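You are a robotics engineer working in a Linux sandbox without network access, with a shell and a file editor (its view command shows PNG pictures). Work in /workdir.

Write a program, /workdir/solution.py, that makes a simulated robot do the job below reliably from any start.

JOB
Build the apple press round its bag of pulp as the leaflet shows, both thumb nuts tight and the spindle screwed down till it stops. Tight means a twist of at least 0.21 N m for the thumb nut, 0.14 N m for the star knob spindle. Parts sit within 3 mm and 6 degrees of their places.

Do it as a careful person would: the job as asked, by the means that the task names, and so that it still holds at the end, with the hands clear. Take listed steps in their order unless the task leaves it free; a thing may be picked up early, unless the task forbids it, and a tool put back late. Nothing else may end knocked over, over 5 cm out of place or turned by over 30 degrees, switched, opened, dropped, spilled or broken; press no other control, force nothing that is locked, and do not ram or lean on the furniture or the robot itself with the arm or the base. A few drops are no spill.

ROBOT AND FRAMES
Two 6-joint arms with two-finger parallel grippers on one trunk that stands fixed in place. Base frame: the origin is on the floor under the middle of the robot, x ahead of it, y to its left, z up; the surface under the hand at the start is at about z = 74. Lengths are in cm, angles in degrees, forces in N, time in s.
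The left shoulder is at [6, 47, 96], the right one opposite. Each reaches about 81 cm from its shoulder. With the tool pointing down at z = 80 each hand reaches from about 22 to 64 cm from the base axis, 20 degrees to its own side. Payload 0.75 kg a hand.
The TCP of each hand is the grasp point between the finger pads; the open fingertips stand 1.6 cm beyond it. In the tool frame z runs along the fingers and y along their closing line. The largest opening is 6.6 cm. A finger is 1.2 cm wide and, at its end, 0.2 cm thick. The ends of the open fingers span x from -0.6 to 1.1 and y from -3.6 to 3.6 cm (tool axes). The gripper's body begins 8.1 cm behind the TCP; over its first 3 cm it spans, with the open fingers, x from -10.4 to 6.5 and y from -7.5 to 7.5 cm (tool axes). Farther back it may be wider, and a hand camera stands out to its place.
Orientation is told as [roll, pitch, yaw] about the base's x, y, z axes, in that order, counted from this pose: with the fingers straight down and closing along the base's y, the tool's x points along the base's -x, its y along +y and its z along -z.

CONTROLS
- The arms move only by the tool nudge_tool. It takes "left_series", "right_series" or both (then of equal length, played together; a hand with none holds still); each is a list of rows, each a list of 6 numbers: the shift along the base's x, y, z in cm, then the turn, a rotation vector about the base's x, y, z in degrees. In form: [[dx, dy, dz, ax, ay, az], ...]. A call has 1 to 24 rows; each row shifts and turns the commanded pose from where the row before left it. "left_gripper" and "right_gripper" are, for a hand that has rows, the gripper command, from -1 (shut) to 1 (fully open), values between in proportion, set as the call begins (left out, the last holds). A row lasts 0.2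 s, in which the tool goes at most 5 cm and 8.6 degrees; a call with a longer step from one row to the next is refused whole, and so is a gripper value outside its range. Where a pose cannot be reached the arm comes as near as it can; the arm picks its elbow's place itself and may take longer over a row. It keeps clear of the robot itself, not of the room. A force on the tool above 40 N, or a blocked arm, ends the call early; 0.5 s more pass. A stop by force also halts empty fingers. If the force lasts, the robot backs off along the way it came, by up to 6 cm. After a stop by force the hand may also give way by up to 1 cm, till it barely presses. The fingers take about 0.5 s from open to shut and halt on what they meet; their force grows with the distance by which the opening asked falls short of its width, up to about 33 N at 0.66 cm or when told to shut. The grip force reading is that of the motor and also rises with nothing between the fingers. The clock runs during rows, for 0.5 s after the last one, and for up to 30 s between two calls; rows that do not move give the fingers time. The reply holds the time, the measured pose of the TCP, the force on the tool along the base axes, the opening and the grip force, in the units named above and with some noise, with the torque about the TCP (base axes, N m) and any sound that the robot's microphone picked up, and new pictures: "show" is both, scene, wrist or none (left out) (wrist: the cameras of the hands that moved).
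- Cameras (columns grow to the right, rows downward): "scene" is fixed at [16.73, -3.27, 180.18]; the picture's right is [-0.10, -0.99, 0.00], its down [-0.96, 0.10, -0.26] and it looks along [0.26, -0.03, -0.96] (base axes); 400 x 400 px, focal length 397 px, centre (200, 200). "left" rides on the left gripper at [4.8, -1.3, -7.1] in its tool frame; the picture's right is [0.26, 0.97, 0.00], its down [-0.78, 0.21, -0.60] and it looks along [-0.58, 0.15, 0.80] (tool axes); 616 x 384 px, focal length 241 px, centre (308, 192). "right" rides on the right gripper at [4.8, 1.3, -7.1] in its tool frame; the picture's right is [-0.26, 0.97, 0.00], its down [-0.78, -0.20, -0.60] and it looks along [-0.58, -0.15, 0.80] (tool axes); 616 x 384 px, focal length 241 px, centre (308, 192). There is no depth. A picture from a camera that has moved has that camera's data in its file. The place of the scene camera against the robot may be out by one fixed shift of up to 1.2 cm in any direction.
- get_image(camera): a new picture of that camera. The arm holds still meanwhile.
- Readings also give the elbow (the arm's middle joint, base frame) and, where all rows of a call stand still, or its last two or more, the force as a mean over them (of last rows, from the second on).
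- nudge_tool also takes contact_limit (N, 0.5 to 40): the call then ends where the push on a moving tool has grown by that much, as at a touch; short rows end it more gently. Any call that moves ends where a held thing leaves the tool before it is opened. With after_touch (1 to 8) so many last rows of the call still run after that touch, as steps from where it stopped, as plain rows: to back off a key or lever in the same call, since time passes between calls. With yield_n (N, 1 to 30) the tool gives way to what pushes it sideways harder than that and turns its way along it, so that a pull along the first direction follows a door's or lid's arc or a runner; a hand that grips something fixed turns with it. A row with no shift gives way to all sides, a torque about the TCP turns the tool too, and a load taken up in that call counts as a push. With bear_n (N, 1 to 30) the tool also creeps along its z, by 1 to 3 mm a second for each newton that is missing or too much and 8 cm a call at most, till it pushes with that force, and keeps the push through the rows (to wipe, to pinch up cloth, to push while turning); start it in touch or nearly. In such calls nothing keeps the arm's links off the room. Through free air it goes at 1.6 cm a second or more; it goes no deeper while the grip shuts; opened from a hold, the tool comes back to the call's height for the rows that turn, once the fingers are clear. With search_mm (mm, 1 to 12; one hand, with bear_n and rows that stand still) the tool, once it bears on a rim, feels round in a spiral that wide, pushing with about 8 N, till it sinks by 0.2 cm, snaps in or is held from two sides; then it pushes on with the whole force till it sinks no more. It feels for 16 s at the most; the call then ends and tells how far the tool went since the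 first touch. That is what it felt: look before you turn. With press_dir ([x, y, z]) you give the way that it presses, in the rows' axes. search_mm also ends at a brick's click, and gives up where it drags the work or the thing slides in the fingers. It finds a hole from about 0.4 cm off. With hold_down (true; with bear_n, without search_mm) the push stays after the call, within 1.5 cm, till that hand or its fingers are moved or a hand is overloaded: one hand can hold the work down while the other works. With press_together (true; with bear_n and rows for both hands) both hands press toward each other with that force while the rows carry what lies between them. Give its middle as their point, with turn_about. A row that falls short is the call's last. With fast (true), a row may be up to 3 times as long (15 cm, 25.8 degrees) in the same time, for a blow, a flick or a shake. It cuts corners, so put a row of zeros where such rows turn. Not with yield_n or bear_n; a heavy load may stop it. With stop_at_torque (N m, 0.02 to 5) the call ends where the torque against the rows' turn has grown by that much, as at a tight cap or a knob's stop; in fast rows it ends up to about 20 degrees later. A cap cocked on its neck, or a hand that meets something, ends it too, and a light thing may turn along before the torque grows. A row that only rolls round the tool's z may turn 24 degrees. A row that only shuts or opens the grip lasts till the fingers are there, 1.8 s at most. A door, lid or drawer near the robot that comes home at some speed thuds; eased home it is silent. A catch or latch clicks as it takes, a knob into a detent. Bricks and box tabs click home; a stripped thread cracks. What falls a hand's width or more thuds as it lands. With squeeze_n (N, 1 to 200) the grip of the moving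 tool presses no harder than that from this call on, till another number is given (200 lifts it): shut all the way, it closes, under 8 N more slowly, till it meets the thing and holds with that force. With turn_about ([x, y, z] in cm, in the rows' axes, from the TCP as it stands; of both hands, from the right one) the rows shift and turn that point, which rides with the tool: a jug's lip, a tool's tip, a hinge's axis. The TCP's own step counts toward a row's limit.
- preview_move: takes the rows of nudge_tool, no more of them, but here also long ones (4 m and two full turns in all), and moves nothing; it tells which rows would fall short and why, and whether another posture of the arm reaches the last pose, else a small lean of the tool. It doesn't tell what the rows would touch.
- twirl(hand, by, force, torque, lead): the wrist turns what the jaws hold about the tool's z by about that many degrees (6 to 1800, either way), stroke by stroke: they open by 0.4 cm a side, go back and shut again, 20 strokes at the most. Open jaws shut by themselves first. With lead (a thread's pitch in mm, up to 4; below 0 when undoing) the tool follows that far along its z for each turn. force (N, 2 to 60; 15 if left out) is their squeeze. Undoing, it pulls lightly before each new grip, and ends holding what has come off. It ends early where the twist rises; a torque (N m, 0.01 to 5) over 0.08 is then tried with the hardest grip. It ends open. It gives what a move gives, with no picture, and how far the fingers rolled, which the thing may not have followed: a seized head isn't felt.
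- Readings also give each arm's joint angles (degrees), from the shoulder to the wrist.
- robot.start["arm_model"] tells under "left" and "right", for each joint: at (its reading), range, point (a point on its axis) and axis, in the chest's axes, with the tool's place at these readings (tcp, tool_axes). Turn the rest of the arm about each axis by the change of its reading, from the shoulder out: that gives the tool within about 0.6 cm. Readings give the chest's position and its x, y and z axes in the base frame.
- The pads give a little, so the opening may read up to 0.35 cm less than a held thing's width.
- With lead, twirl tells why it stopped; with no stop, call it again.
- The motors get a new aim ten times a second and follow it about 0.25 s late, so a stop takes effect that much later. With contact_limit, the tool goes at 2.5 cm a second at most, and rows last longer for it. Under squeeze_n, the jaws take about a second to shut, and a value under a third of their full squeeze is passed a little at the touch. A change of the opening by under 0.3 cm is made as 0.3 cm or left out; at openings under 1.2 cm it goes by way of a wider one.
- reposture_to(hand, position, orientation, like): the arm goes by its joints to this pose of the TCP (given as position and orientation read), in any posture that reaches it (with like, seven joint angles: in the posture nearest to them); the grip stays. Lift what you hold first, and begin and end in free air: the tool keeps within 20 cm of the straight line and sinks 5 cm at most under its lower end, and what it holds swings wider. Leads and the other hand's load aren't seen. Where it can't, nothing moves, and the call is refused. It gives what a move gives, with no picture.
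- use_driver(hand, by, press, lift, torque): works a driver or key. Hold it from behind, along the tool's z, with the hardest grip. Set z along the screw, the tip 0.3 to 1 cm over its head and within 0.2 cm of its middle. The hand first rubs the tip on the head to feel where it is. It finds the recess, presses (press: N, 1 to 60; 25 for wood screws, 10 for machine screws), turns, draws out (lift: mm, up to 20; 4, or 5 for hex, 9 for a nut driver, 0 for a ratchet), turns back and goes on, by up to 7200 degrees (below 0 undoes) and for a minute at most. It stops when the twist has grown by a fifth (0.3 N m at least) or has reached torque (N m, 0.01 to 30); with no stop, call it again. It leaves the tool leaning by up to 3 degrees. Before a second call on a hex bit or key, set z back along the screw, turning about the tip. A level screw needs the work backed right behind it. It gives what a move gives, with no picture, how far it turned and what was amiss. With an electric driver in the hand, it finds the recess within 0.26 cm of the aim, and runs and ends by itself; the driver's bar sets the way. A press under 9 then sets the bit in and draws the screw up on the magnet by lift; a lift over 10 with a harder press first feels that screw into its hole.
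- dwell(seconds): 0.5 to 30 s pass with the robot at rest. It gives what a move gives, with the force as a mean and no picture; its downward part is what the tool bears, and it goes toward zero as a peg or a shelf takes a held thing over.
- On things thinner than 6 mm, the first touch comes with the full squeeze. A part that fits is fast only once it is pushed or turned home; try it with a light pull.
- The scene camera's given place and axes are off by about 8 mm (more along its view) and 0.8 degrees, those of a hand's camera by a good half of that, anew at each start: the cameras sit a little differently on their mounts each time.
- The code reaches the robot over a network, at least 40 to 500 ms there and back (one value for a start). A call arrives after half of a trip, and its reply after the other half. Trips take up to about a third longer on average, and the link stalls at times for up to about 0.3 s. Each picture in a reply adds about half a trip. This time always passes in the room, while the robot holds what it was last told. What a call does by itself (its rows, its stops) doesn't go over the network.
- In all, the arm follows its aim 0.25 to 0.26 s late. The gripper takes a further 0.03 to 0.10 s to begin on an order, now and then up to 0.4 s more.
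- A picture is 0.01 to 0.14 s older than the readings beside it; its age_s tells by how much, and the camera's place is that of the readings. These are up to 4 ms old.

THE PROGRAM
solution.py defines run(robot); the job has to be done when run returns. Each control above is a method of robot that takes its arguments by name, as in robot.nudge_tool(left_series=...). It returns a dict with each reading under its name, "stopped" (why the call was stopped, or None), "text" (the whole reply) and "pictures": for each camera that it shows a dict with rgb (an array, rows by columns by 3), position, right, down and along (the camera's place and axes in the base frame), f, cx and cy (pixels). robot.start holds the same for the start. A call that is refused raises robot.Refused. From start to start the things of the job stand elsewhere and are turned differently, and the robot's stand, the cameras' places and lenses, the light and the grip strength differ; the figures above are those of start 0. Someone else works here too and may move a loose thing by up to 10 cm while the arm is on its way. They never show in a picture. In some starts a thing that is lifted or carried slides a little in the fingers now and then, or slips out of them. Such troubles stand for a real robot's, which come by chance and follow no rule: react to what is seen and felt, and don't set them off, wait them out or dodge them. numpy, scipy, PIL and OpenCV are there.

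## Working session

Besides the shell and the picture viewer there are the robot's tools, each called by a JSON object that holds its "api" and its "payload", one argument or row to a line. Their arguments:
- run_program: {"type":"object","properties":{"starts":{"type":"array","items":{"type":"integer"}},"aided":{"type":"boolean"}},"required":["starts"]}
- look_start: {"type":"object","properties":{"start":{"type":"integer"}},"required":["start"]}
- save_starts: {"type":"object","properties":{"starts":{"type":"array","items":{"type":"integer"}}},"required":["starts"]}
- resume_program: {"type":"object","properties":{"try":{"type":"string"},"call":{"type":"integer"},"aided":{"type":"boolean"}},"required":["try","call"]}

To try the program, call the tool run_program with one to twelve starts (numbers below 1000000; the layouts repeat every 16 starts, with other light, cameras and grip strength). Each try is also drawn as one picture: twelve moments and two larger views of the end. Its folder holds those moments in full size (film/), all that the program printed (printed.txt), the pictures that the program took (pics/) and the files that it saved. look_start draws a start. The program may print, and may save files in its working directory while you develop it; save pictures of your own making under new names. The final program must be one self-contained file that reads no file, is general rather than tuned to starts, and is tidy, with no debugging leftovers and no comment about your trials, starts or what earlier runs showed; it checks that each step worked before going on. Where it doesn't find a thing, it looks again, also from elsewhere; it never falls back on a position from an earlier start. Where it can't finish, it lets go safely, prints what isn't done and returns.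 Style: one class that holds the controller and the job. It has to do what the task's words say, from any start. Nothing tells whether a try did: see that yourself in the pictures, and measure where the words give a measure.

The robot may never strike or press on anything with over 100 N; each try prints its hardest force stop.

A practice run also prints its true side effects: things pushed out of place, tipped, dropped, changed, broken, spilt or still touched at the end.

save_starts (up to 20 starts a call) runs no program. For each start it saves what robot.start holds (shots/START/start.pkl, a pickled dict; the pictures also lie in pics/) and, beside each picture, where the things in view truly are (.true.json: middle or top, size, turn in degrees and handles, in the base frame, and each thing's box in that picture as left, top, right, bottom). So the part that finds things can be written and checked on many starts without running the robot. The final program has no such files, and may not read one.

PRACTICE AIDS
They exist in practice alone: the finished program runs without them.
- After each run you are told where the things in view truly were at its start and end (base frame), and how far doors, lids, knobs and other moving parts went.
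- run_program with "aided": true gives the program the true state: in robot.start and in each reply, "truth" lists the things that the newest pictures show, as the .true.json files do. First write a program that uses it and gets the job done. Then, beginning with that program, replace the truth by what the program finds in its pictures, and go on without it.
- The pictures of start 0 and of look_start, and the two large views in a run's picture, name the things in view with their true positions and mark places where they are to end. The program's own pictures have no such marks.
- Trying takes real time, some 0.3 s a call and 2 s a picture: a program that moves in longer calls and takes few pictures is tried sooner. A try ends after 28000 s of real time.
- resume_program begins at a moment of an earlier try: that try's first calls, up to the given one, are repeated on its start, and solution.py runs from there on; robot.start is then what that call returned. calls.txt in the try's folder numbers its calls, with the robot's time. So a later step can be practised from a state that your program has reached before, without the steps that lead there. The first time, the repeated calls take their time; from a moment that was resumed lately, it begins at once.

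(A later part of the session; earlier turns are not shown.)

```bash
cd /workdir; cat src/a_geom.py src/b_vision.py src/c_arm.py
```

```text
"""Builds the apple press round its bag of pulp.

Lengths are in cm and angles in degrees. Poses are 4 x 4 matrices in the press frame: its origin
is on the table top under the middle of the press, z is up and the spout points along -x.
"""
from itertools import islice
from types import SimpleNamespace as Rec

import cv2
import numpy as np
from scipy.spatial.distance import cdist
from scipy.spatial.transform import Rotation

X, Y, Z = 0, 1, 2
EYE = np.eye(4)
inv, norm = np.linalg.inv, np.linalg.norm


# ---------------------------------------------------------------- rigid motions

def spin(axis, degrees):
    angle, i, j = np.radians(degrees), (axis + 1) % 3, (axis + 2) % 3
    pose = np.zeros(np.shape(angle) + (4, 4)) + EYE
    pose[..., i, i] = pose[..., j, j] = np.cos(angle)
    pose[..., j, i], pose[..., i, j] = np.sin(angle), -np.sin(angle)
    return pose


def shift(x=0.0, y=0.0, z=0.0):
    pose = np.zeros(np.broadcast(x, y, z).shape + (4, 4)) + EYE
    pose[..., 0, 3], pose[..., 1, 3], pose[..., 2, 3] = x, y, z
    return pose


def motion(six):
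    """The pose with this shift and rotation vector."""
    six = np.array(six, float)
    pose = shift(six[..., 0], six[..., 1], six[..., 2])
    pose[..., :3, :3] = Rotation.from_rotvec(six[..., 3:], degrees=True).as_matrix()
    return pose


def six_of(pose):
    turn = Rotation.from_matrix(pose[..., :3, :3]).as_rotvec(degrees=True)
    return np.concatenate([pose[..., :3, 3], turn], -1)


def step_between(start, end):
    """Shift and rotation vector from one pose to another, along the outer axes."""
    turn = six_of(end @ inv(start))[..., 3:]
    return np.concatenate([end[..., :3, 3] - start[..., :3, 3], turn], -1)


def stepped(pose, six):
    """The pose shifted, and turned about its own origin, along the outer axes."""
    out = motion(six) @ pose
    out[..., :3, 3] = pose[..., :3, 3] + np.asarray(six)[..., :3]
    return out


def moved(pose, points):
    return points @ pose[..., :3, :3].swapaxes(-1, -2) + pose[..., None, :3, 3]


def grid(*axes):
    return np.stack(np.meshgrid(*axes, indexing="ij"), -1).reshape(-1, len(axes)).astype(float)


def span(half, step):
    """Evenly spaced values from -half to half, zero among them."""
    count = int(round(half / step))
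    return np.arange(-count, count + 1) * step


def unit(vectors):
    return vectors / (norm(vectors, axis=-1, keepdims=True) + 1e-12)


def angle_between(a, b):
    return np.degrees(np.arccos(np.clip((unit(a) * unit(b)).sum(-1), -1, 1)))


def pointing(heading, tilt):
    """Tool orientation: the fingers lean from straight down toward `heading`, camera below."""
    return spin(Z, heading) @ spin(Y, 180.0 - np.asarray(tilt))


# ---------------------------------------------------------------- solids
# A shape is a list of solids. The same solids give the edges that the cameras look for, hide
# what lies behind them and keep the arms clear.

def along(a, b, step):
    """Points on the line from a to b, and its direction at each."""
    a, b = np.array(a, float), np.array(b, float)
    count = max(1, int(norm(b - a) / step))
    part = (np.arange(count)[:, None] + 0.5) / count
    return np.hstack([a + (b - a) * part, np.tile(unit(b - a), (count, 1))])


def ring(radius, z, step):
    count = max(10, int(2 * np.pi * radius / step))
    angle = 2 * np.pi * (np.arange(count) + 0.5) / count
    cos, sin = np.cos(angle), np.sin(angle)
    return np.c_[radius * cos, radius * sin, z + 0 * cos, -sin, cos, 0 * cos]


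def wires(lines, step=0.5):
    """Edges without a body."""
    edges = np.vstack([along(a, b, step) for a, b in lines])
    return Rec(kind="wires", pose=EYE, edges=edges)


def rim(radius, z, y=0.0, step=0.4):
    """A round edge without a body."""
    return Rec(kind="wires", pose=shift(y=y), edges=ring(radius, z, step))


def slab(z0, low, z1, high=None, step=0.5):
    """A box or wedge with the sections (x0, x1, y0, y1) at z0 and z1. Step 0: no edges."""
    low = np.array(low, float)
    high = low if high is None else np.array(high, float)
    corners = np.array([[s[i], s[j], z] for s, z in ((low, z0), (high, z1))
                        for i, j in ((0, 2), (1, 2), (1, 3), (0, 3))])
    planes = np.zeros((6, 4))
    for k, lean in enumerate((high - low) / (z1 - z0)):
        planes[k, [k // 2, 2, 3]] = np.array([1, -lean, lean * z0 - low[k]]) / np.hypot(1, lean)
    planes[4:, 2:] = [[1, -z0], [1, -z1]]
    planes[::2] *= -1
    pairs = [pair for k in range(4) for pair in
             ((k, (k + 1) % 4), (k + 4, (k + 1) % 4 + 4), (k, k + 4))] if step else []
    edges = [along(corners[a], corners[b], step) for a, b in pairs]
    middle = corners.mean(0)
    return Rec(kind="slab", pose=EYE, planes=planes, corners=corners, middle=middle, step=step,
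               size=norm(corners - middle, axis=1).max(),
               edges=np.vstack(edges + [np.zeros((0, 6))]))


def box(dx, dy, z0, z1, x=0.0, y=0.0, step=0.5):
    return slab(z0, (x - dx / 2, x + dx / 2, y - dy / 2, y + dy / 2), z1, step=step)


def drum(radius, z0, z1, bore=0.0, top=None, ends=(0, 1), step=0.4):
    """A cylinder, tube or cone about z; `ends` tells which of its rims show as edges."""
    radii = (radius, radius if top is None else top)
    rims = [ring(r, (z0, z1)[end], step) for end in ends if step for r in (radii[end], bore) if r]
    corners = grid(*[(-max(radii), max(radii))] * 2, (z0, z1))
    return Rec(kind="drum", pose=EYE, radii=radii, bore=bore, z0=z0, z1=z1, corners=corners,
               middle=corners.mean(0), size=np.hypot(max(radii), (z1 - z0) / 2), step=step,
               smooth=False,
               edges=np.vstack(rims + [np.zeros((0, 6))]))


def lathe(profile, step=0.5):
    """A smooth body of revolution from (radius, z) pairs; only its contour shows as an edge."""
    shape = [drum(r0, z0, z1, top=r1, ends=(0,), step=step)
             for (r0, z0), (r1, z1) in zip(profile, profile[1:])]
    for solid in shape:
        solid.smooth = True
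    return shape


def placed(shape, pose):
    return [Rec(**{**vars(solid), "pose": pose @ solid.pose}) for solid in shape]


def skin(shape, step):
    """Points all over the surface of a shape."""
    def spread(length):
        return np.linspace(0, 1, int(np.ceil(length / step)) + 1)

    out = []
    for solid in shape:
        if solid.kind == "slab":
            c = solid.corners
            u, v, w = grid(*[spread(max(norm(c[k] - c[0]), norm(c[6] - c[m])))
                             for k, m in ((1, 7), (3, 5), (4, 2))]).T[..., None]
            outer = ((u % 1 == 0) | (v % 1 == 0) | (w % 1 == 0))[:, 0]
            low, high = [a + (b - a) * u + (d - a) * v for a, b, _, d in (c[:4], c[4:])]
            out.append(moved(solid.pose, (low + (high - low) * w)[outer]))
        elif solid.kind == "drum":
            for part in spread(solid.z1 - solid.z0):
                outer = np.interp(part, (0, 1), solid.radii)
                inner = solid.bore if part % 1 == 0 else outer
                for radius in inner + (outer - inner) * spread(outer - inner):
                    points = ring(radius, solid.z0 + part * (solid.z1 - solid.z0), step)[:, :3]
                    out.append(moved(solid.pose, points))
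    return np.vstack(out)


def distance(shape, points, cap):
    """How far each point is from the shape (negative inside), up to `cap`."""
    out = np.full(len(points), float(cap))
    low, high = points.min(0) - cap, points.max(0) + cap
    columns = points.T.copy()
    for solid in shape:
        if solid.kind == "wires":
            continue
        corners = moved(solid.pose, solid.corners)
        first, last = corners.min(0), corners.max(0)
        if (first > high).any() or (last < low).any():
            continue
        near = np.flatnonzero((columns[Z] < last[Z] + cap) & (abs(
            columns[Y] - (first[Y] + last[Y]) / 2) < (last[Y] - first[Y]) / 2 + cap))
        near = near[(columns[X, near] > first[X] - cap) & (columns[X, near] < last[X] + cap)]
        if not len(near):
            continue
        local = (points[near] - solid.pose[:3, 3]) @ solid.pose[:3, :3]
        if solid.kind == "slab":
            over = solid.planes[:, :3] @ local.T + solid.planes[:, 3:]
            over = np.maximum(over[::2], over[1::2])
        else:
            radial, z = np.hypot(local[:, 0], local[:, 1]), local[:, 2]
            side = radial - np.interp(z, (solid.z0, solid.z1), solid.radii)
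            side = np.maximum(side, solid.bore - radial) if solid.bore else side
            over = np.array([side, np.maximum(solid.z0 - z, z - solid.z1)])
        gap = norm(np.maximum(over, 0), axis=0) + np.minimum(over.max(0), 0)
        out[near] = np.minimum(out[near], gap)
    return out


def hidden(shape, eye, points, shrink=0.04):
    """Which points the shape hides from the eye."""
    out = np.zeros(len(points), bool)
    solids = [solid for solid in shape if solid.kind != "wires"]
    if not solids or not len(points):
        return out
    rays = points - eye
    middles = np.array([s.pose[:3, :3] @ s.middle + s.pose[:3, 3] for s in solids]) - eye
    sizes = np.array([s.size for s in solids])[:, None]
    ahead = middles @ unit(rays).T
    close = ((middles ** 2).sum(1)[:, None] - ahead ** 2 < sizes ** 2) & (
        ahead - sizes < norm(rays, axis=1))
    for k in np.flatnonzero(close.any(1)):
        solid, which = solids[k], np.flatnonzero(close[k] & ~out)
        start = (eye - solid.pose[:3, 3]) @ solid.pose[:3, :3]
        out[which] = crosses(solid, start, rays[which] @ solid.pose[:3, :3], shrink)
    return out


def crosses(solid, start, rays, shrink):
    """Whether the stretches from `start` to `start + rays` pass through the solid."""
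    with np.errstate(all="ignore"):
        if solid.kind == "slab":
            rate = solid.planes[:, :3] @ rays.T
            at = -(solid.planes[:, :3] @ start + solid.planes[:, 3] + shrink)[:, None] / rate
            return np.where(rate < 0, at, 0).max(0) < np.where(rate >= 0, at, 1).min(0).clip(None, 1)

        def within(radius):
            a, b = (rays[:, :2] ** 2).sum(1), rays[:, :2] @ start[:2]
            root = np.sqrt(b * b - a * (start[:2] @ start[:2] - radius ** 2))
            return (-b - root) / a, (-b + root) / a

        caps = (np.array([[solid.z0 + shrink], [solid.z1 - shrink]]) - start[2]) / rays[:, 2]
        enter, leave = within(min(solid.radii) - shrink)
        enter = np.maximum(enter, caps.min(0)).clip(0, None)
        leave = np.minimum(leave, caps.max(0)).clip(None, 1)
        if not solid.bore:
            return enter < leave
        first, last = within(solid.bore + shrink)
        return (enter < leave) & ~((first < enter) & (leave < last))


def outline(shape, eye):
    """Points and directions of all edges of a shape, with the flanks of round solids."""
    out, faced = [], None
    for solid in shape:
        edges = [solid.edges]
        if solid.kind == "drum" and solid.step:
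            x, y, z = (eye - solid.pose[:3, 3]) @ solid.pose[:3, :3]
            (r0, r1), z0, z1 = solid.radii, solid.z0, solid.z1
            level = r0 + (r1 - r0) * (z - z0) / (z1 - z0)
            if solid.smooth:
                facing = solid.edges[:, :2] @ (x, y) / r0
                below = np.full(len(facing), z < z0) if faced is None else facing > faced
                edges, faced = [solid.edges[below != (facing > level)]], level
            cos = level / (np.hypot(x, y) + 1e-9)
            for side in (-1, 1) if abs(cos) < 1 else ():
                angle = np.arctan2(y, x) + side * np.arccos(cos)
                u, v = np.cos(angle), np.sin(angle)
                edges.append(along((r0 * u, r0 * v, z0), (r1 * u, r1 * v, z1), solid.step))
        edges = np.vstack(edges)
        out.append(np.hstack([moved(solid.pose, edges[:, :3]), edges[:, 3:] @ solid.pose[:3, :3].T]))
    return np.vstack(out)


# ---------------------------------------------------------------- pictures

def view_of(picture):
    """A picture with its camera's pose (as read, in the base frame)."""
    pose = shift(*picture["position"])
    u, _, v = np.linalg.svd(np.c_[picture["right"], picture["down"], picture["along"]])
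    pose[:3, :3] = u @ v
    rgb = np.array(picture["rgb"], np.uint8)
    tone = 16 * np.sqrt(cv2.GaussianBlur(rgb.astype(np.float32), (0, 0), 0.6) + 4)
    return Rec(rgb=rgb, tone=tone, pose=pose, f=picture["f"], robot=[], maps={},
               centre=np.array([picture["cx"], picture["cy"]]) - 0.5)


def project(view, points):
    local = (points - view.pose[:3, 3]) @ view.pose[:3, :3]
    return local[..., :2] / local[..., 2:].clip(1e-3, None) * view.f + view.centre


def in_frame(view, pixels, margin=3):
    size = np.array(view.rgb.shape[1::-1])
    return ((pixels > margin) & (pixels < size - 1 - margin)).all(-1)


def sample(image, pixels):
    """The image's values at a 2-D array of pixel places."""
    return cv2.remap(image, pixels.astype(np.float32), None, cv2.INTER_LINEAR,
                     borderMode=cv2.BORDER_REPLICATE)


def tint_at(view, points):
    """Brightness, red over green and green over blue, as logarithms, at a 2-D array of points."""
    return np.log(sample(view.rgb, project(view, points)) + 8.0) @ [[1 / 3, 1, 0], [1 / 3, -1, 1], [1 / 3, 0, -1]]


def likeness(kind, tints, ground):
    """How likely these tints show this sort of part and not the ground, in light or in shade."""
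    own = np.exp(-0.5 * (((tints - kind.tint[0]) / kind.tint[1]) ** 2).sum(-1))
    bare = np.exp(-0.5 * (((tints - ground + (0.1, 0, 0)) / (0.22, 0.05, 0.06)) ** 2).sum(-1))
    return own / (own + 3 * bare + 0.1)


def in_sight(view, points, others):
    """Which points the view shows, clear of the other things and of the robot."""
    eye = view.pose[:3, 3]
    seen = in_frame(view, project(view, points))
    seen[seen] = ~hidden(view.robot, eye, points[seen], -0.06)
    seen[seen] = ~hidden(others, eye, points[seen])
    return seen


def seen_edges(view, shape, others):
    edges = outline(shape, view.pose[:3, 3])
    edges = edges[in_sight(view, edges[:, :3], shape + others)]
    return edges[angle_between(edges[:, 3:], edges[:, :3] - view.pose[:3, 3]) % 172 > 8]


def edge_normals(view, edges):
    pixels = project(view, edges[:, :3])
    tangent = unit(project(view, edges[:, :3] + 0.01 * edges[:, 3:]) - pixels)
    return pixels, tangent[:, ::-1] * (-1, 1)


def nearest_edge(view, pixels, normals, reach):
    """Offset (px) along each normal to the likeliest edge in the picture, and its contrast."""
    offsets = span(2.5 * reach + 1.5, 0.5)
    line = pixels[:, None] + offsets[:, None] * normals[:, None]
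    aside = 1.2 * normals[:, None, ::-1] * (1, -1)
    colour = sum(sample(view.tone, line + k * aside) for k in (-1, 0, 1)) / 3
    slope = norm(colour[:, 2:] - colour[:, :-2], axis=2)
    before, here, after = slope[:, :-2], slope[:, 1:-1], slope[:, 2:]
    offsets = offsets[2:-2] + 0.25 * (before - after) / np.minimum(before - 2 * here + after, -1e-6)
    contrast = np.where((here > before) & (here >= after) & (here > 3), here, 0)
    offsets = np.where(contrast > 0, offsets, 0)
    best = (np.sqrt(contrast) * np.exp(-0.35 * (offsets / reach) ** 2)).argmax(1)
    return offsets[np.arange(len(best)), best], contrast[np.arange(len(best)), best]


def align(shape, frame, views, others, doubt, reaches=(3, 2, 1.5, 1, 1)):
    """The small motion that lays the shape's edges on those in the views.

    `doubt` is how far the shape may be off, along and about the axes of `frame`. The result
    also tells the share of edges that were met and how firmly the pictures fix the motion.
    """
    prior = np.diag(1.0 / np.square(doubt))
    six, start, sets = np.zeros(6), EYE, []
    for k, reach in enumerate([*reaches, reaches[-1]]):
        now = frame @ motion(six)
        if k in (0, len(reaches) - 2):
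            start = now
            sets = [seen_edges(v, placed(shape, now @ inv(frame)), others) for v in views]
        carry = now @ inv(start)
        firmness, pull, met = np.zeros((6, 6)), np.zeros(6), [np.zeros(0)]
        for view, edges in zip(views, sets):
            if not len(edges):
                continue
            edges = np.hstack([moved(carry, edges[:, :3]), edges[:, 3:] @ carry[:3, :3].T])
            pixels, normals = edge_normals(view, edges)
            offset, contrast = nearest_edge(view, pixels, normals, reach)
            depth = (edges[:, :3] - view.pose[:3, 3]) @ view.pose[:3, 2]
            inward = -(normals * (pixels - view.centre)).sum(1)
            rate = np.c_[view.f * normals, inward] / depth[:, None] @ view.pose[:3, :3].T
            lever = np.cross(edges[:, :3] - now[:3, 3], rate) * np.pi / 180
            rows = np.hstack([rate @ now[:3, :3], lever @ now[:3, :3]])
            weight = np.clip(contrast / 15, 0, 1) / (1 + (offset / (0.6 * reach)) ** 2) / reach
            firmness += rows.T @ (rows * weight[:, None])
            pull += rows.T @ (weight * offset)
            met.append(np.clip(contrast / 8, 0, 1) * np.exp(-0.5 * (offset / 0.8) ** 2))
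        if k < len(reaches):
            six = six_of(motion(six) @ motion(np.linalg.solve(firmness + prior, pull - prior @ six)))
    met = np.concatenate(met)
    return Rec(change=now @ inv(frame), six=six, firmness=firmness, count=len(met),
               share=met.sum() / (len(met) + 5))


def edge_maps(view, blur):
    """How strong an edge runs near each pixel, for eight directions of its normal."""
    if blur not in view.maps:
        smooth = cv2.GaussianBlur(view.tone, (0, 0), 0.7)
        dx, dy = [cv2.Sobel(smooth, -1, *order, scale=1 / 8) for order in ((1, 0), (0, 1))]
        xx, xy, yy = (dx * dx).sum(2), (dx * dy).sum(2), (dy * dy).sum(2)
        lead, strength = np.arctan2(2 * xy, xx - yy), np.sqrt(xx + yy)
        strength = np.clip((strength - 2) / 8, 0, 1)
        maps = []
        for k in range(8):
            one = strength * np.clip(np.cos(lead - k * np.pi / 4), 0, 1) ** 4
            one = cv2.GaussianBlur(one.astype(np.float32), (0, 0), blur)
            maps.append(np.pad(one - cv2.blur(one, (12 * blur + 1,) * 2), 1))
        view.maps = {blur: np.round(127 * np.array(maps)).astype(np.int8)}
    return view.maps[blur]


def search(shape, poses, shifts, views, others, blur=1, keep=3, most=150):
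    """The best few of these poses, each tried with all these shifts, by the edges in the views."""
    found = []
    for pose in poses:
        score, count = np.zeros(len(shifts)), 20
        for view in views:
            edges = seen_edges(view, placed(shape, pose), others)
            edges = edges[::len(edges) // most + 1]
            normals = edge_normals(view, edges)[1]
            way = np.round(np.arctan2(normals[:, 1], normals[:, 0]) * 8 / np.pi).astype(int) % 8
            maps = edge_maps(view, blur)
            pixels = project(view, edges[:, :3] + shifts[:, None]) + 1.5
            column, row = [pixels[..., k].clip(0, maps.shape[2 - k] - 1).astype(int) for k in (0, 1)]
            score += maps[way, row, column].sum(1, dtype=float)
            count += len(edges)
        for _ in range(2):
            best = score.argmax()
            found.append((score[best] / count, shift(*shifts[best]) @ pose))
            score[norm(shifts - shifts[best], axis=1) < 0.6] = -np.inf
    return [pose for _, pose in sorted(found, key=lambda pair: -pair[0])[:keep]]


# ---------------------------------------------------------------- the arms

SIDE = {"left": -1, "right": 1}
OTHER = {"left": "right", "right": "left"}
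OPEN = 6.6
TIP = np.array([0.25, 0.0, 1.55])
JOINT_LOW = np.array([-40, -70, 24, -160, 12, -166])
JOINT_HIGH = np.array([110, 66, 160, 160, 120, 166])
REST = np.array([12.0, -25, 112, 0, 80, 0])
FRICTION = np.array([0.23, 0.72, 0.45, 0.15, 0.12, 0.3])
FINGER_CORNERS = np.array([
    [-0.239, -0.018, 1.509], [0.743, 0.0, 1.552], [0.089, 0.193, -0.249], [1.741, 0.618, -3.797],
    [0.942, 0.579, -4.281], [-2.4, 0.588, -4.574], [1.659, 2.112, -2.962], [0.677, 0.196, 1.649],
    [-1.19, 0.534, -3.901]])
FINGER = [slab(-4.2, (-2.3, 1.85, 0.58, 2.6), 1.6, (-0.23, 0.75, 0.0, 0.2), step=0),
          slab(-8.0, (-2.5, 3.3, 0.5, 2.6), -5.0, step=0),
          slab(-5.0, (-2.55, 3.0, 0.6, 2.6), -3.9, (-2.2, 1.8, 0.6, 2.5), step=0)]
PALM = [slab(-11.0, (-3.7, 3.3, -7.5, 7.5), -7.6, step=0),
        slab(-14.3, (-11.2, -3.7, -2.2, 2.2), -9.3, step=0),
        slab(-15.0, (-3.7, 2.5, -2.4, 2.4), -11.0, step=0)]
TRUNK = [slab(60, (-30, 18.8, -62, 62), 84.5, step=0)] + [
    box(13, 13, 84, 101, 6, 47 * side, step=0) for side in (-1, 1)]
LINK_RADIUS = 4.2


def shoulder(hand):
    return shift(6, -47 * SIDE[hand], 96)


def chain(hand, joints):
    """Poses of the elbow and the tool, from the shoulder, at these six joint readings."""
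    q, side = np.moveaxis(np.asarray(joints, float), -1, 0), SIDE[hand]
    elbow = spin(Z, side * q[0]) @ spin(Y, q[1]) @ shift(6, 0, 30) @ spin(Y, q[2] - 90)
    wrist = elbow @ shift(30) @ spin(X, side * q[3]) @ spin(Y, q[4]) @ spin(X, side * q[5])
    return elbow, wrist @ shift(20) @ spin(Y, 90)


def unchain(hand, tool):
    """The joint readings for tool poses given from the shoulder; NaN where out of reach."""
    wrist, upper, bend = tool[..., :3, 3] - 20 * tool[..., :3, 2], np.hypot(30, 6), np.arctan2(6, 30)
    with np.errstate(invalid="ignore"):
        knee = np.arccos(((wrist ** 2).sum(-1) - upper ** 2 - 900) / (60 * upper))
    rise = np.arctan2(np.hypot(wrist[..., 0], wrist[..., 1]), wrist[..., 2])
    q0, q1, q2 = np.degrees([np.arctan2(wrist[..., 1], wrist[..., 0]), rise - bend - np.arctan2(
        30 * np.sin(knee), upper + 30 * np.cos(knee)), knee + bend])
    w = spin(Y, 90 - q1 - q2) @ spin(Z, -q0) @ tool @ spin(Y, -90)
    q3, q4, q5 = np.degrees([np.arctan2(w[..., 1, 0], -w[..., 2, 0]),
                             np.arccos(w[..., 0, 0].clip(-1, 1)),
                             np.arctan2(w[..., 0, 1], w[..., 0, 2])])
    side = SIDE[hand]
    return np.stack([side * q0, q1, q2, side * q3, q4, side * q5], -1)


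def slack(joints):
    """How many degrees the joints stay inside their working range (-99: out of reach)."""
    room = np.minimum(joints - JOINT_LOW, JOINT_HIGH - joints).min(-1)
    return np.nan_to_num(room, nan=-99.0)


def sag(joints):
    """Command minus reading, in the middle of each joint's friction band."""
    lean = np.radians(np.asarray(joints)[..., 1:2] + 10)
    return (-0.75 - 1.05 * np.sin(lean)) * np.eye(6)[1] + (0, 0, -0.35, 0, 0, 0)


def camera_mount(hand):
    side = SIDE[hand]
    return shift(4.8, 1.265 * side, -7.08) @ spin(Z, 14.8 * side) @ spin(Y, -36.64) @ spin(Z, 90)


def mirrored(shape, width):
    """Both fingers at this opening, from the shape of one."""
    one = placed(shape, shift(y=width / 2))
    return one + placed(one, np.diag([1.0, -1, 1, 1]))


def finger_edges(width):
    pairs = (0, 1), (0, 5), (7, 6), (1, 3), (2, 4), (2, 8)
    return mirrored([wires([FINGER_CORNERS[list(pair)] for pair in pairs], 0.25)], width)


def camera_body(hand):
    return [box(2.3, 2.2, -9.6, -7.0, 5.45, 1.3 * SIDE[hand], step=0)]


def link(start, end):
    """A stretch of the arm between two points."""
    pose, way = shift(*start), unit(end - start)
    across = unit(np.cross(way, (0.3, 0.5, 0.8)))
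    pose[:3, :3] = np.c_[across, np.cross(way, across), way]
    return placed([drum(LINK_RADIUS, -1.5, norm(end - start) + 1.5, step=0)], pose)
```

```bash
cd /workdir; cat src/d_kit.py; sed -n 1,200p src/e_ctl.py
```

```text
# ---------------------------------------------------------------- the kit

TABLE_HEIGHT = 74.0
BOARD_TOP = 0.85
WOOD = np.array([0.09, 0.32, 0.31])
BOARD = (-18.0, 14.0, -39.0, 39.0)
TABLE = (-22.0, 60.0, -80.0, 75.0)
POST_Y, POST_SHOULDER, ROD_TOP = 9.8, 11.68, 18.5
SOCKET_RIM, SOCKET_FLOOR = 4.7, 3.5
SOCKETS = [spin(Z, 90 + 36 * k) @ shift(5.3) for k in range(10)]
SOCKET_ORDER = (7, 8, 6, 9, 5, 0, 4, 1, 3, 2)
HOLDERS = [shift(x, y) for x in (8.5, 0, -8.5) for y in (34, 28.2, 22.4, 16.6) if x >= 0 or y > 25]
HOLDER_RIM = 2.27
CUP = shift(1.9, -34.5)
CLEARINGS = [(-14, 5), (-14, -5), (-13, 14), (-11, -15), (-4, 19), (-10, -23), (2, -19), (-13.5, 26), (-10, -32)]
UPRIGHT = spin(Z, np.arange(0, 360, 10.0))


def holds(width, yaws, tilts, heights, depth, price=0.0, frame=EYE):
    """Ways to hold a part: the fingertips reach `depth` beyond a point this high in `frame`."""
    yaw, tilt, height = grid(yaws, tilts, heights).T
    poses = frame @ shift(z=height) @ pointing(yaw, tilt) @ shift(-TIP[X], 0, depth - TIP[Z])
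    return [Rec(pose=pose, width=width, price=price + min(abs(lean) / 45, 2) ** 2)
            for pose, lean in zip(poses, tilt)]


def kind(name, shape, turns, ways, lies, spot, tint, usual, sides=()):
    """A sort of part.

    `turns` leave it looking the same. `lies` are the tilts, headings and heights that it may rest
    at. `spot` is the height and the radii of the patch that shows its `tint`: its colour against
    the board's, and the spread of that. `usual` is the share of its edges that pictures show.
    `sides` are the headings at which it may be laid on its side.
    """
    points = skin(shape, 0.45)

    def resting(tilt, headings, height):
        pose = spin(Y, tilt) @ shift(z=-spot[0])
        return spin(Z, list(headings)) @ shift(z=height - moved(pose, points)[:, Z].min()) @ pose

    body = points[(abs(points[:, Z] - spot[0]) < spot[2] + 0.6) & (norm(points[:, :2], axis=1) >= spot[1])]
    return Rec(name=name, shape=shape, skin=points, turns=turns, holds=ways, 
               rests=np.vstack([resting(*lie) for lie in lies]), sides=resting(90, sides, 0),
               middle=shift(z=points[:, Z].max() / 2), core=shift(z=spot[0]), radii=spot[1:],
               body=body[::len(body) // 200 + 1] * (0.9, 0.9, 1), tint=np.array(tint), usual=usual)


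def either_way_up(turns, length):
    return np.vstack([turns, shift(z=length) @ spin(X, 180) @ turns])


STANDING = (0, [0], 0)
STAVE = kind(
    "stave", [box(0.98, 2.37, 0, 8.5, step=0.3)], either_way_up(UPRIGHT[::18], 8.5),
    holds(0.98, [90], span(60, 6), [7.5], 0.7) + holds(2.37, [0], span(78, 6), [7.5], 0.6, 0.3)
    + holds(2.37, [0], span(60, 6), [7.95], 0.4, 0.8)
    + holds(2.56, [-22.5, 22.5], span(54, 6), [7.5], 0.5, 1.5)
    + holds(2.56, [-22.5, 22.5], span(54, 6), [7.95], 0.4, 2.0)
    + holds(2.37, [0], (-110, -90, -70, -50, 50, 70, 90, 110), [4.25, 6.0], 0.3, 2.0)
    + holds(0.98, [90], (-110, -90, -75, 75, 90, 110), [6.5], 0.6, 2.0),
    [(0, range(0, 180, 15), 0), (90, range(0, 180, 6), 0)], (4.25, 0, 2.5),
    [(0.4, 0.3, 0.28), (0.35, 0.06, 0.08)], 0.8, (0, 90))
HOOP = kind(
    "hoop", [drum(6.43, 1.4, 1.8, bore=4.66, ends=[1]), rim(6.48, 0), drum(6.48, 0, 1.7, bore=6.1, step=0)],
    UPRIGHT, holds(1.82, [0], span(36, 6), [1.2], 0.6, frame=shift(y=5.57)) + holds(1.82, [0], span(36, 6), [1.2], 0.6, frame=shift(y=-5.57)),
    [STANDING], (0.9, 4.8, 6.4), [(0.3, 0.03, 0.0), (0.6, 0.05, 0.05)], 0.7)
BAG = kind(
    "bag", lathe([(3.7, 0), (4.2, 0.7), (4.2, 4.9), (3.3, 5.6), (1.0, 6.0)])
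    + [drum(0.95, 6.0, 8.05, top=1.285, ends=[1])], UPRIGHT, holds(2.35, [0], span(96, 6), [7.2], 0.6),
    [STANDING, (11, range(0, 360, 90), 0), (90, range(0, 360, 20), 0)], (3.0, 0, 3.8),
    [(0.25, 0.15, 0.3), (0.35, 0.05, 0.08)], 0.66, (0, 90, 180, 270))
PLATE = kind(
    "plate", [drum(4.28, 0, 1.48), drum(1.99, 1.48, 3.87, ends=[1])], UPRIGHT,
    holds(4.0, [0], span(42, 6), [3.1], 0.7),
    [STANDING], (1.0, 2.5, 4.0), [(0.4, 0.26, 0.28), (0.3, 0.05, 0.07)], 0.73)
SLEEVE = kind(
    "sleeve", [drum(0.87, 0, 3.59, bore=0.42, step=0.25)], either_way_up(UPRIGHT, 3.59),
    holds(1.76, [0], span(108, 6), [2.3], 0.45)
    + holds(3.59, [0], span(24, 12), [0], 0.45, 2.0, frame=shift(z=1.8) @ spin(X, 90)),
    [STANDING, (90, range(0, 180, 12), 0)], (1.8, 0, 0.7), [(-0.85, 0.05, 0.0), (0.35, 0.08, 0.08)], 0.8, (0, 90))
BEAM = kind(
    "beam", [box(3.18, 22.58, 0, 1.58)] + [
        rim(r, 1.58, y, 0.25) for y, r in ((-POST_Y, 0.43), (0, 0.62), (POST_Y, 0.43))],
    UPRIGHT[::18], holds(3.2, [90], span(42, 6), [0.9], 0.55),
    [(0, range(0, 180, 3), 0), (0, span(30, 3), 1.25)], (0.8, 0, 11), [(-0.05, 0.76, 0.05), (0.4, 0.2, 0.1)], 0.82)
NUT = kind(
    "nut", [drum(1.455, 0.62, 1.7, bore=0.37, step=0.25), drum(0.79, 0, 0.62, ends=[0], step=0.25)],
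    UPRIGHT, holds(2.9, [0], span(180, 6), [1.15], 0.5),
    [STANDING, (180, [0], 0)] + [(tilt, range(0, 360, 20), 0) for tilt in (25, 50, 70, 90)], (1.1, 0, 1.1),
    [(-0.25, 0.27, 0.9), (0.6, 0.15, 0.3)], 0.78, (0, 90, 180, 270))
SPINDLE = kind(
    "spindle", [drum(0.45, 0, 5.02, ends=[0], step=0.25), drum(1.06, 5.02, 5.92, ends=[0]), drum(2.2, 5.92, 7.38)],
    UPRIGHT, holds(4.9, [0], span(108, 6), [6.65], 0.6)
    + holds(0.9, [0], (-150, -135, -120, -105, -90, 90, 105, 120, 135, 150), [3.6], 0.5),
    [STANDING, (180, [0], 0)] + [(tilt, range(0, 360, 8), 0) for tilt in (90, 75)], (6.5, 0, 1.4),
    [(-0.55, 0.05, 0.0), (0.4, 0.09, 0.09)], 0.62, (0, 90, 180, 270))
ORDER = [STAVE] * 10 + [HOOP, BAG, PLATE, SLEEVE, SLEEVE, BEAM, NUT, NUT, SPINDLE]
NUT_THREAD = Rec(seat=16.87, pitch=0.125, flats=45, squeeze=200, twist=0.3)
SPINDLE_THREAD = Rec(seat=13.2, pitch=0.4, flats=60, squeeze=15, twist=0.22)
LEAFLET = [(0, -21, 0.3), (0, 21, 0.3), (14.2, 21, 26.4), (14.2, -21, 26.4)]


def on_board(points):
    return ((points[..., :2] > BOARD[::2]) & (points[..., :2] < BOARD[1::2])).all(-1)


def new_part(kind, pose=None):
    """A part; `sure` tells that its pose is beyond doubt."""
    return Rec(kind=kind, pose=pose, sure=False, looks=0)


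def place(pose, entry=0.0, drops=(0.0,), within=0.45, loose=False, thread=None):
    """Where a part rests, how high above that it meets its seat, and from where it may be let go.

    A `loose` seat doesn't centre the part.
    """
    return Rec(pose=pose, entry=entry, rise=entry + 1.0, drops=np.array(drops), within=within,
               loose=loose, thread=thread)


def socket_place(k):
    return place(SOCKETS[k] @ shift(z=SOCKET_FLOOR), SOCKET_RIM - SOCKET_FLOOR, (0, 0.4, 0.7), 0.22)


def sits(part, where):
    """Whether a part is in this place."""
    turn = six_of(inv(where.pose @ part.kind.turns) @ part.pose)[:, 3:] * (1, 1, 0.4)
    miss = ((part.pose - where.pose) @ part.kind.middle)[:3, 3]
    if where.thread:
        miss[Z] -= np.clip(miss[Z], where.thread.seat - where.pose[Z, 3], 0)
    return norm(miss) < where.within and norm(turn, axis=1).min() < 5.5


def fixtures():
    """The table, the parts board with its holders, and the base of the press."""
    x0, x1, y0, y1 = BOARD
    corners = [(x0, y0, BOARD_TOP), (x1, y0, BOARD_TOP), (x1, y1, BOARD_TOP), (x0, y1, BOARD_TOP)]
    shape = [slab(-4, TABLE, 0, step=0), slab(-1, BOARD, BOARD_TOP, step=0),
             wires(zip(corners, corners[1:] + corners[:1]), 1.5),
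             box(14.4, 23.5, 0, 2.0, step=0), box(4, 2.2, 3.0, 4.4, x=-8, step=0),
             drum(7.47, 1.5, 3.3, step=0), drum(7.47, 3.3, 4.37, bore=7.15, step=0),
             rim(7.47, 4.37, step=0.7)]
    for side in (-1, 1):
        shape.append(wires([((-5.2, 11.77 * side, 2.0), (5.2, 11.77 * side, 2.0)),
                            ((7.2 * side, -9.7, 2.0), (7.2 * side, 9.7, 2.0))], 0.8))
        post = [drum(1.3, 2.0, 4.0, top=0.9, step=0), drum(0.885, 4.0, POST_SHOULDER, ends=[1]),
                drum(0.378, POST_SHOULDER, ROD_TOP - 0.1, ends=[])]
        shape += placed(post, shift(y=POST_Y * side))
    for socket in SOCKETS:
        shape += placed([box(1.6, 3.0, 3.0, SOCKET_RIM, step=0)], socket)
    for holder in HOLDERS:
        shape += placed([box(1.72, 3.17, BOARD_TOP, HOLDER_RIM, step=0.8)], holder)
    shape += placed([drum(1.6, BOARD_TOP, 3.8, bore=0.7, ends=[1])], CUP)
    shape += [box(0.56, 0.56, BOARD_TOP, 2.1, -8.8, y, step=0) for y in (16.7, 22.5)]
    shape += [box(5.6, 1.4, BOARD_TOP, 2.1, 10.5, y, step=0) for y in (-19.5, -32.5)]
    cloths = [box(26, 28, 0, 10, 32, 57, step=0), box(24, 28, 0, 7, 34, -59, step=0)]
    return shape + cloths

# ---------------------------------------------------------------- controller and job

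FINGER_SKIN = skin(FINGER[:1], 0.45), skin(FINGER[1:], 1.0)
HAND_CORNERS = np.vstack([solid.corners for solid in FINGER[:1] + PALM + camera_body("left")])
BACK_OFF, SPARE, WIDE_SPARE, LET_GO, HALT_PRICE = 3.5, 1.1, 1.4, 0.6, 2.0
ARM_GAP = 2.5
DETOURS = (0, 4), (0, 8), (3, 7), (0, 13), (5, 12), (10, 4), (10, 16), (18, 12), (16, 24), (30, 0)
MISS_WEIGHTS = np.array([1, 1, 0.3, 0.07, 0.07, 0.07])
RELUCTANCE = np.array([0.08, 0.12, 0.09, 0.03, 0.03, 0.02])
SIGHT = unit(np.array([-0.27, 0.0, 1.0]))
CALIBRATION_DOUBT = np.array([1.5, 1.5, 1.5, 4, 4, 4] + [3] * 3 + [2] * 3 + [0.15] * 3 + [0.3] * 3)
WIDE_DOUBT = [1.5] * 3 + [3] * 3
SURVEY = [(0, -4, 0, 20), (0, 0, 45, 35), (-2, 0, -45, 5), (-12, 0, 10, -5), (6, 8, -10, 40),
          (-12, 18, 0, -10), (8, 20, -30, 10), (14, 30, 0, 25), (2, 32, 40, -10),
          (-14, 38, 0, -10), (4, 45, -20, 5), (0, 12, 70, 45)]
FIX_NOISE = np.diag(np.square([0.02] * 3 + [0.04] * 3))
CELL, CELL_GRID, PROBE = 0.4, (116, 290), 1.0
CELLS = grid(-21.6 + CELL * np.arange(CELL_GRID[0]), -58 + CELL * np.arange(CELL_GRID[1]), [PROBE])
CELLS[:, Z] += BOARD_TOP * on_board(CELLS)


class PressBuilder:
    def __init__(self, robot):
        self.robot = robot
        self.base = EYE
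        self.fixed = fixtures()
        self.parts = [new_part(STAVE, holder @ shift(z=BOARD_TOP)) for holder in HOLDERS]
        self.arms = {hand: Rec(
            aim=None, trim=np.zeros(6), calibration=np.zeros(18), fixes=[],
            mount=camera_mount(hand), held=None, grip=None, gauge=0.0,
            palm=skin(PALM + camera_body(hand), 1.1)) for hand in SIDE}
        self.note_reply(robot.start)
        for arm in self.arms.values():
            arm.aim = arm.joints + sag(arm.joints)

    # -- readings and the arms' model

    def note_reply(self, reply):
        for hand, arm in self.arms.items():
            pose = shift(*reply[f"{hand}_position"])
            turn = Rotation.from_euler("xyz", reply[f"{hand}_orientation"], degrees=True)
            pose[:3, :3] = turn.as_matrix()
            arm.joints = unchain(hand, inv(shoulder(hand)) @ pose @ spin(Y, 180))
            arm.width = reply[f"{hand}_grip_width"]
            arm.force = np.array(reply[f"{hand}_contact_force"])
            arm.torque = np.array(reply[f"{hand}_ft_torque"])
        return reply

    def call(self, control, **arguments):
        return self.note_reply(getattr(self.robot, control)(**arguments))

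    def ends(self, hand, calibration=None):
        """The calibrated shoulder pose, joint offsets and tool offset."""
        c = self.arms[hand].calibration if calibration is None else calibration
        return self.base @ shoulder(hand) @ motion(c[6:12]), c[:6], motion(c[12:])

    def tool(self, hand, joints=None, calibration=None):
        """Where the tool truly is at these joint readings (by default, the newest)."""
        root, offsets, flange = self.ends(hand, calibration)
        joints = self.arms[hand].joints if joints is None else joints
        return root @ chain(hand, joints + offsets)[1] @ flange

    def joints_for(self, hand, tool):
        root, offsets, flange = self.ends(hand)
        return unchain(hand, inv(root) @ tool @ inv(flange)) - offsets

    def spine(self, hand, joints):
        """The elbow, the wrist and the back of the gripper."""
        root, offsets, _ = self.ends(hand)
        elbow, tool = [root @ pose for pose in chain(hand, joints + offsets)]
        return np.concatenate([elbow[..., None, :3, 3],
                               moved(tool, np.array([[0, 0, -20.0], [0, 0, -17.0]]))], -2)

    def body(self, hand, joints=None, width=None):
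        """The arm and its gripper as a shape."""
        arm = self.arms[hand]
        joints = arm.joints if joints is None else joints
        elbow, wrist, back = self.spine(hand, joints)
        gripper = mirrored(FINGER, arm.width if width is None else width) + PALM + camera_body(hand)
        return placed(gripper, self.tool(hand, joints)) + link(elbow, wrist) + link(wrist, back)

    # -- what stands where

    def holder_of(self, part):
        return next((hand for hand, arm in self.arms.items() if arm.held is part), None)

    def pose_of(self, part):
        hand = self.holder_of(part)
        return self.tool(hand) @ self.arms[hand].grip if hand else part.pose

    def things(self, *leave_out):
        """The fixtures and every part whose place is known."""
        shape = list(self.fixed)
        for part in self.parts:
            if part.pose is not None and not any(part is other for other in leave_out):
                shape += placed(part.kind.shape, self.pose_of(part))
        return shape

    def clearance(self, hand, joints, obstacles, width=None, load=None, cap=2.0):
        """The least gap from the arm, and the points `load` that it carries, to the obstacles."""
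        arm, joints = self.arms[hand], np.reshape(joints, (-1, 6))
        sets = [(arm.palm, 0.6)] + ([] if load is None else [(load, 0.0)])
        for points, pad in zip(FINGER_SKIN, (0.0, 0.4)):
            one = points + (0, (arm.width if width is None else width) / 2, 0)
            sets.append((np.vstack([one, one * (1, -1, 1)]), pad))
        local = np.vstack([points for points, _ in sets])
        pads = np.concatenate([np.full(len(points), pad) for points, pad in sets])
        gaps = distance(obstacles, moved(self.tool(hand, joints), local).reshape(-1, 3), cap + 0.6)
        elbow, wrist, back = np.moveaxis(self.spine(hand, joints), 1, 0)
        axis = np.stack([back] + [wrist + (elbow - wrist) * k / 12 for k in range(13)], 1)
        links = distance(obstacles, axis.reshape(-1, 3), cap + LINK_RADIUS) - LINK_RADIUS
        return np.minimum((gaps.reshape(len(joints), -1) - pads).min(1),
                          links.reshape(len(joints), -1).min(1))

    def load_of(self, hand):
        arm = self.arms[hand]
        return None if arm.held is None else moved(arm.grip, arm.held.kind.skin)

    # -- moving

    def send(self, hand, aims, **options):
        """Runs the arm through these joint commands."""
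        arm = self.arms[hand]
        poses = chain(hand, np.vstack([arm.aim, aims]))[1]
        rows = []
        before = arm.joints  #dbg
        for row in step_between(poses[:-1], poses[1:]):
            count = int(max(norm(row[:3]) / 4.5, norm(row[3:]) / 8)) + 1
            rows += [(row / count).tolist()] * count
        for first in range(0, len(rows), 24):
            reply = self.call("nudge_tool", **{f"{hand}_series": rows[first:first + 24]}, **options)
            if reply["stopped"] or any("out of reach" in key for key in reply):
                arm.aim = arm.joints + sag(arm.joints) + arm.trim
                if options and any(cause in str(reply["stopped"]) for cause in ("torque", "left the tool")):
                    return "torque" in reply["stopped"]
                raise RuntimeError(f"the {hand} arm stopped short: {reply['stopped']}")
        rec("send", hand, arm.aim, np.array(aims), before, arm.joints, arm.trim, reply["clock"], arm.held is not None, arm.force)  #dbg
        arm.aim = np.array(aims[-1])

    def follow(self, hand, path, **options):
        """Runs the arm on from path[0] through these readings, making up for sag and friction."""
        arm, way = self.arms[hand], np.diff(path, axis=0)
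        if slack(path[-1]) < -6 or np.isnan(path).any():
            raise RuntimeError(f"the {hand} arm doesn't reach")
        idle = abs(way).max(0) < 0.12 * abs(way).max()
        push = np.clip(np.where(idle, (path[-1] - arm.joints) / 0.1, way / 0.02), -1, 1)
        return self.send(hand, path[1:] + sag(path[1:]) + arm.trim + FRICTION * push, **options)

    def sync(self, hand):
        """Sets the commanded pose to a known one. The hand has to be in free air."""
        arm = self.arms[hand]
        aim = np.clip(arm.joints, JOINT_LOW, JOINT_HIGH) + sag(arm.joints)
        pose = shoulder(hand) @ chain(hand, aim)[1] @ spin(Y, 180)
        angles = Rotation.from_matrix(pose[:3, :3]).as_euler("xyz", degrees=True)
        try:
            self.call("reposture_to", hand=hand, position=pose[:3, 3].tolist(),
                      orientation=angles.tolist(), like=np.insert(aim, 2, 0).tolist())
        except self.robot.Refused:
            return
        arm.aim, arm.trim = aim, np.zeros(6)

    def sweep(self, hand, start, end, step):
        """Joint readings from start to end, so that no point of the hand moves more than `step`."""
        lengths = abs(end - start) * (1.2, 1.2, 0.8, 0.4, 0.45, 0.2)
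        count = int(norm(lengths) / step) + 1
        return start + (end - start) * np.arange(1, count + 1)[:, None] / count

    def route(self, hand, goal, margin=1.2):
        """Way points to these joint readings that keep clear of everything, or None."""
        arm = self.arms[hand]
        things, other, load = self.things(arm.held), self.body(OTHER[hand]), self.load_of(hand)

        def gaps(joints):
            return np.array([self.clearance(hand, joints, things, load=load, cap=margin),
                             self.clearance(hand, joints, other, load=load, cap=margin + ARM_GAP) - ARM_GAP])

        ends = np.array([arm.joints, goal])
        tools, at_ends = self.tool(hand, ends), gaps(ends).clip(None, margin) - 0.15
        if at_ends[1, 1] < 0:
            return None

        def clear(start, end):
            path = self.sweep(hand, start, end, 1.5)
            away = cdist(self.tool(hand, path)[:, :3, 3], tools[:, :3, 3])
            need = np.minimum((at_ends[:, None] + 0.15 * away).min(2), margin - 0.1)
            return all((gaps(path[k::3]) >= need[:, k::3]).all() for k in range(min(3, len(path))))

        ways, chance = [[[end]] for end in ends], np.random.default_rng(0)
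        if clear(*ends):
            return [goal]
        for turn in range(2 * len(DETOURS) + 160):
            own, far = ways[turn % 2], ways[1 - turn % 2]
            usual = turn < 2 * len(DETOURS)
            way = own[0 if usual else chance.integers(len(own))]
            tool = self.tool(hand, way[-1])
            back = unit((self.ends(hand)[0] - tool)[:3, 3] * (1, 1, 0))
            draw, rise = DETOURS[turn // 2] if usual else chance.uniform(0, 2.5 * len(way), 2)
            step = back * draw + (0, 0, rise) + (not usual) * chance.normal(0, (4, 4, 0))
            joints = self.joints_for(hand, shift(*step) @ tool) if draw < 30 else REST
```

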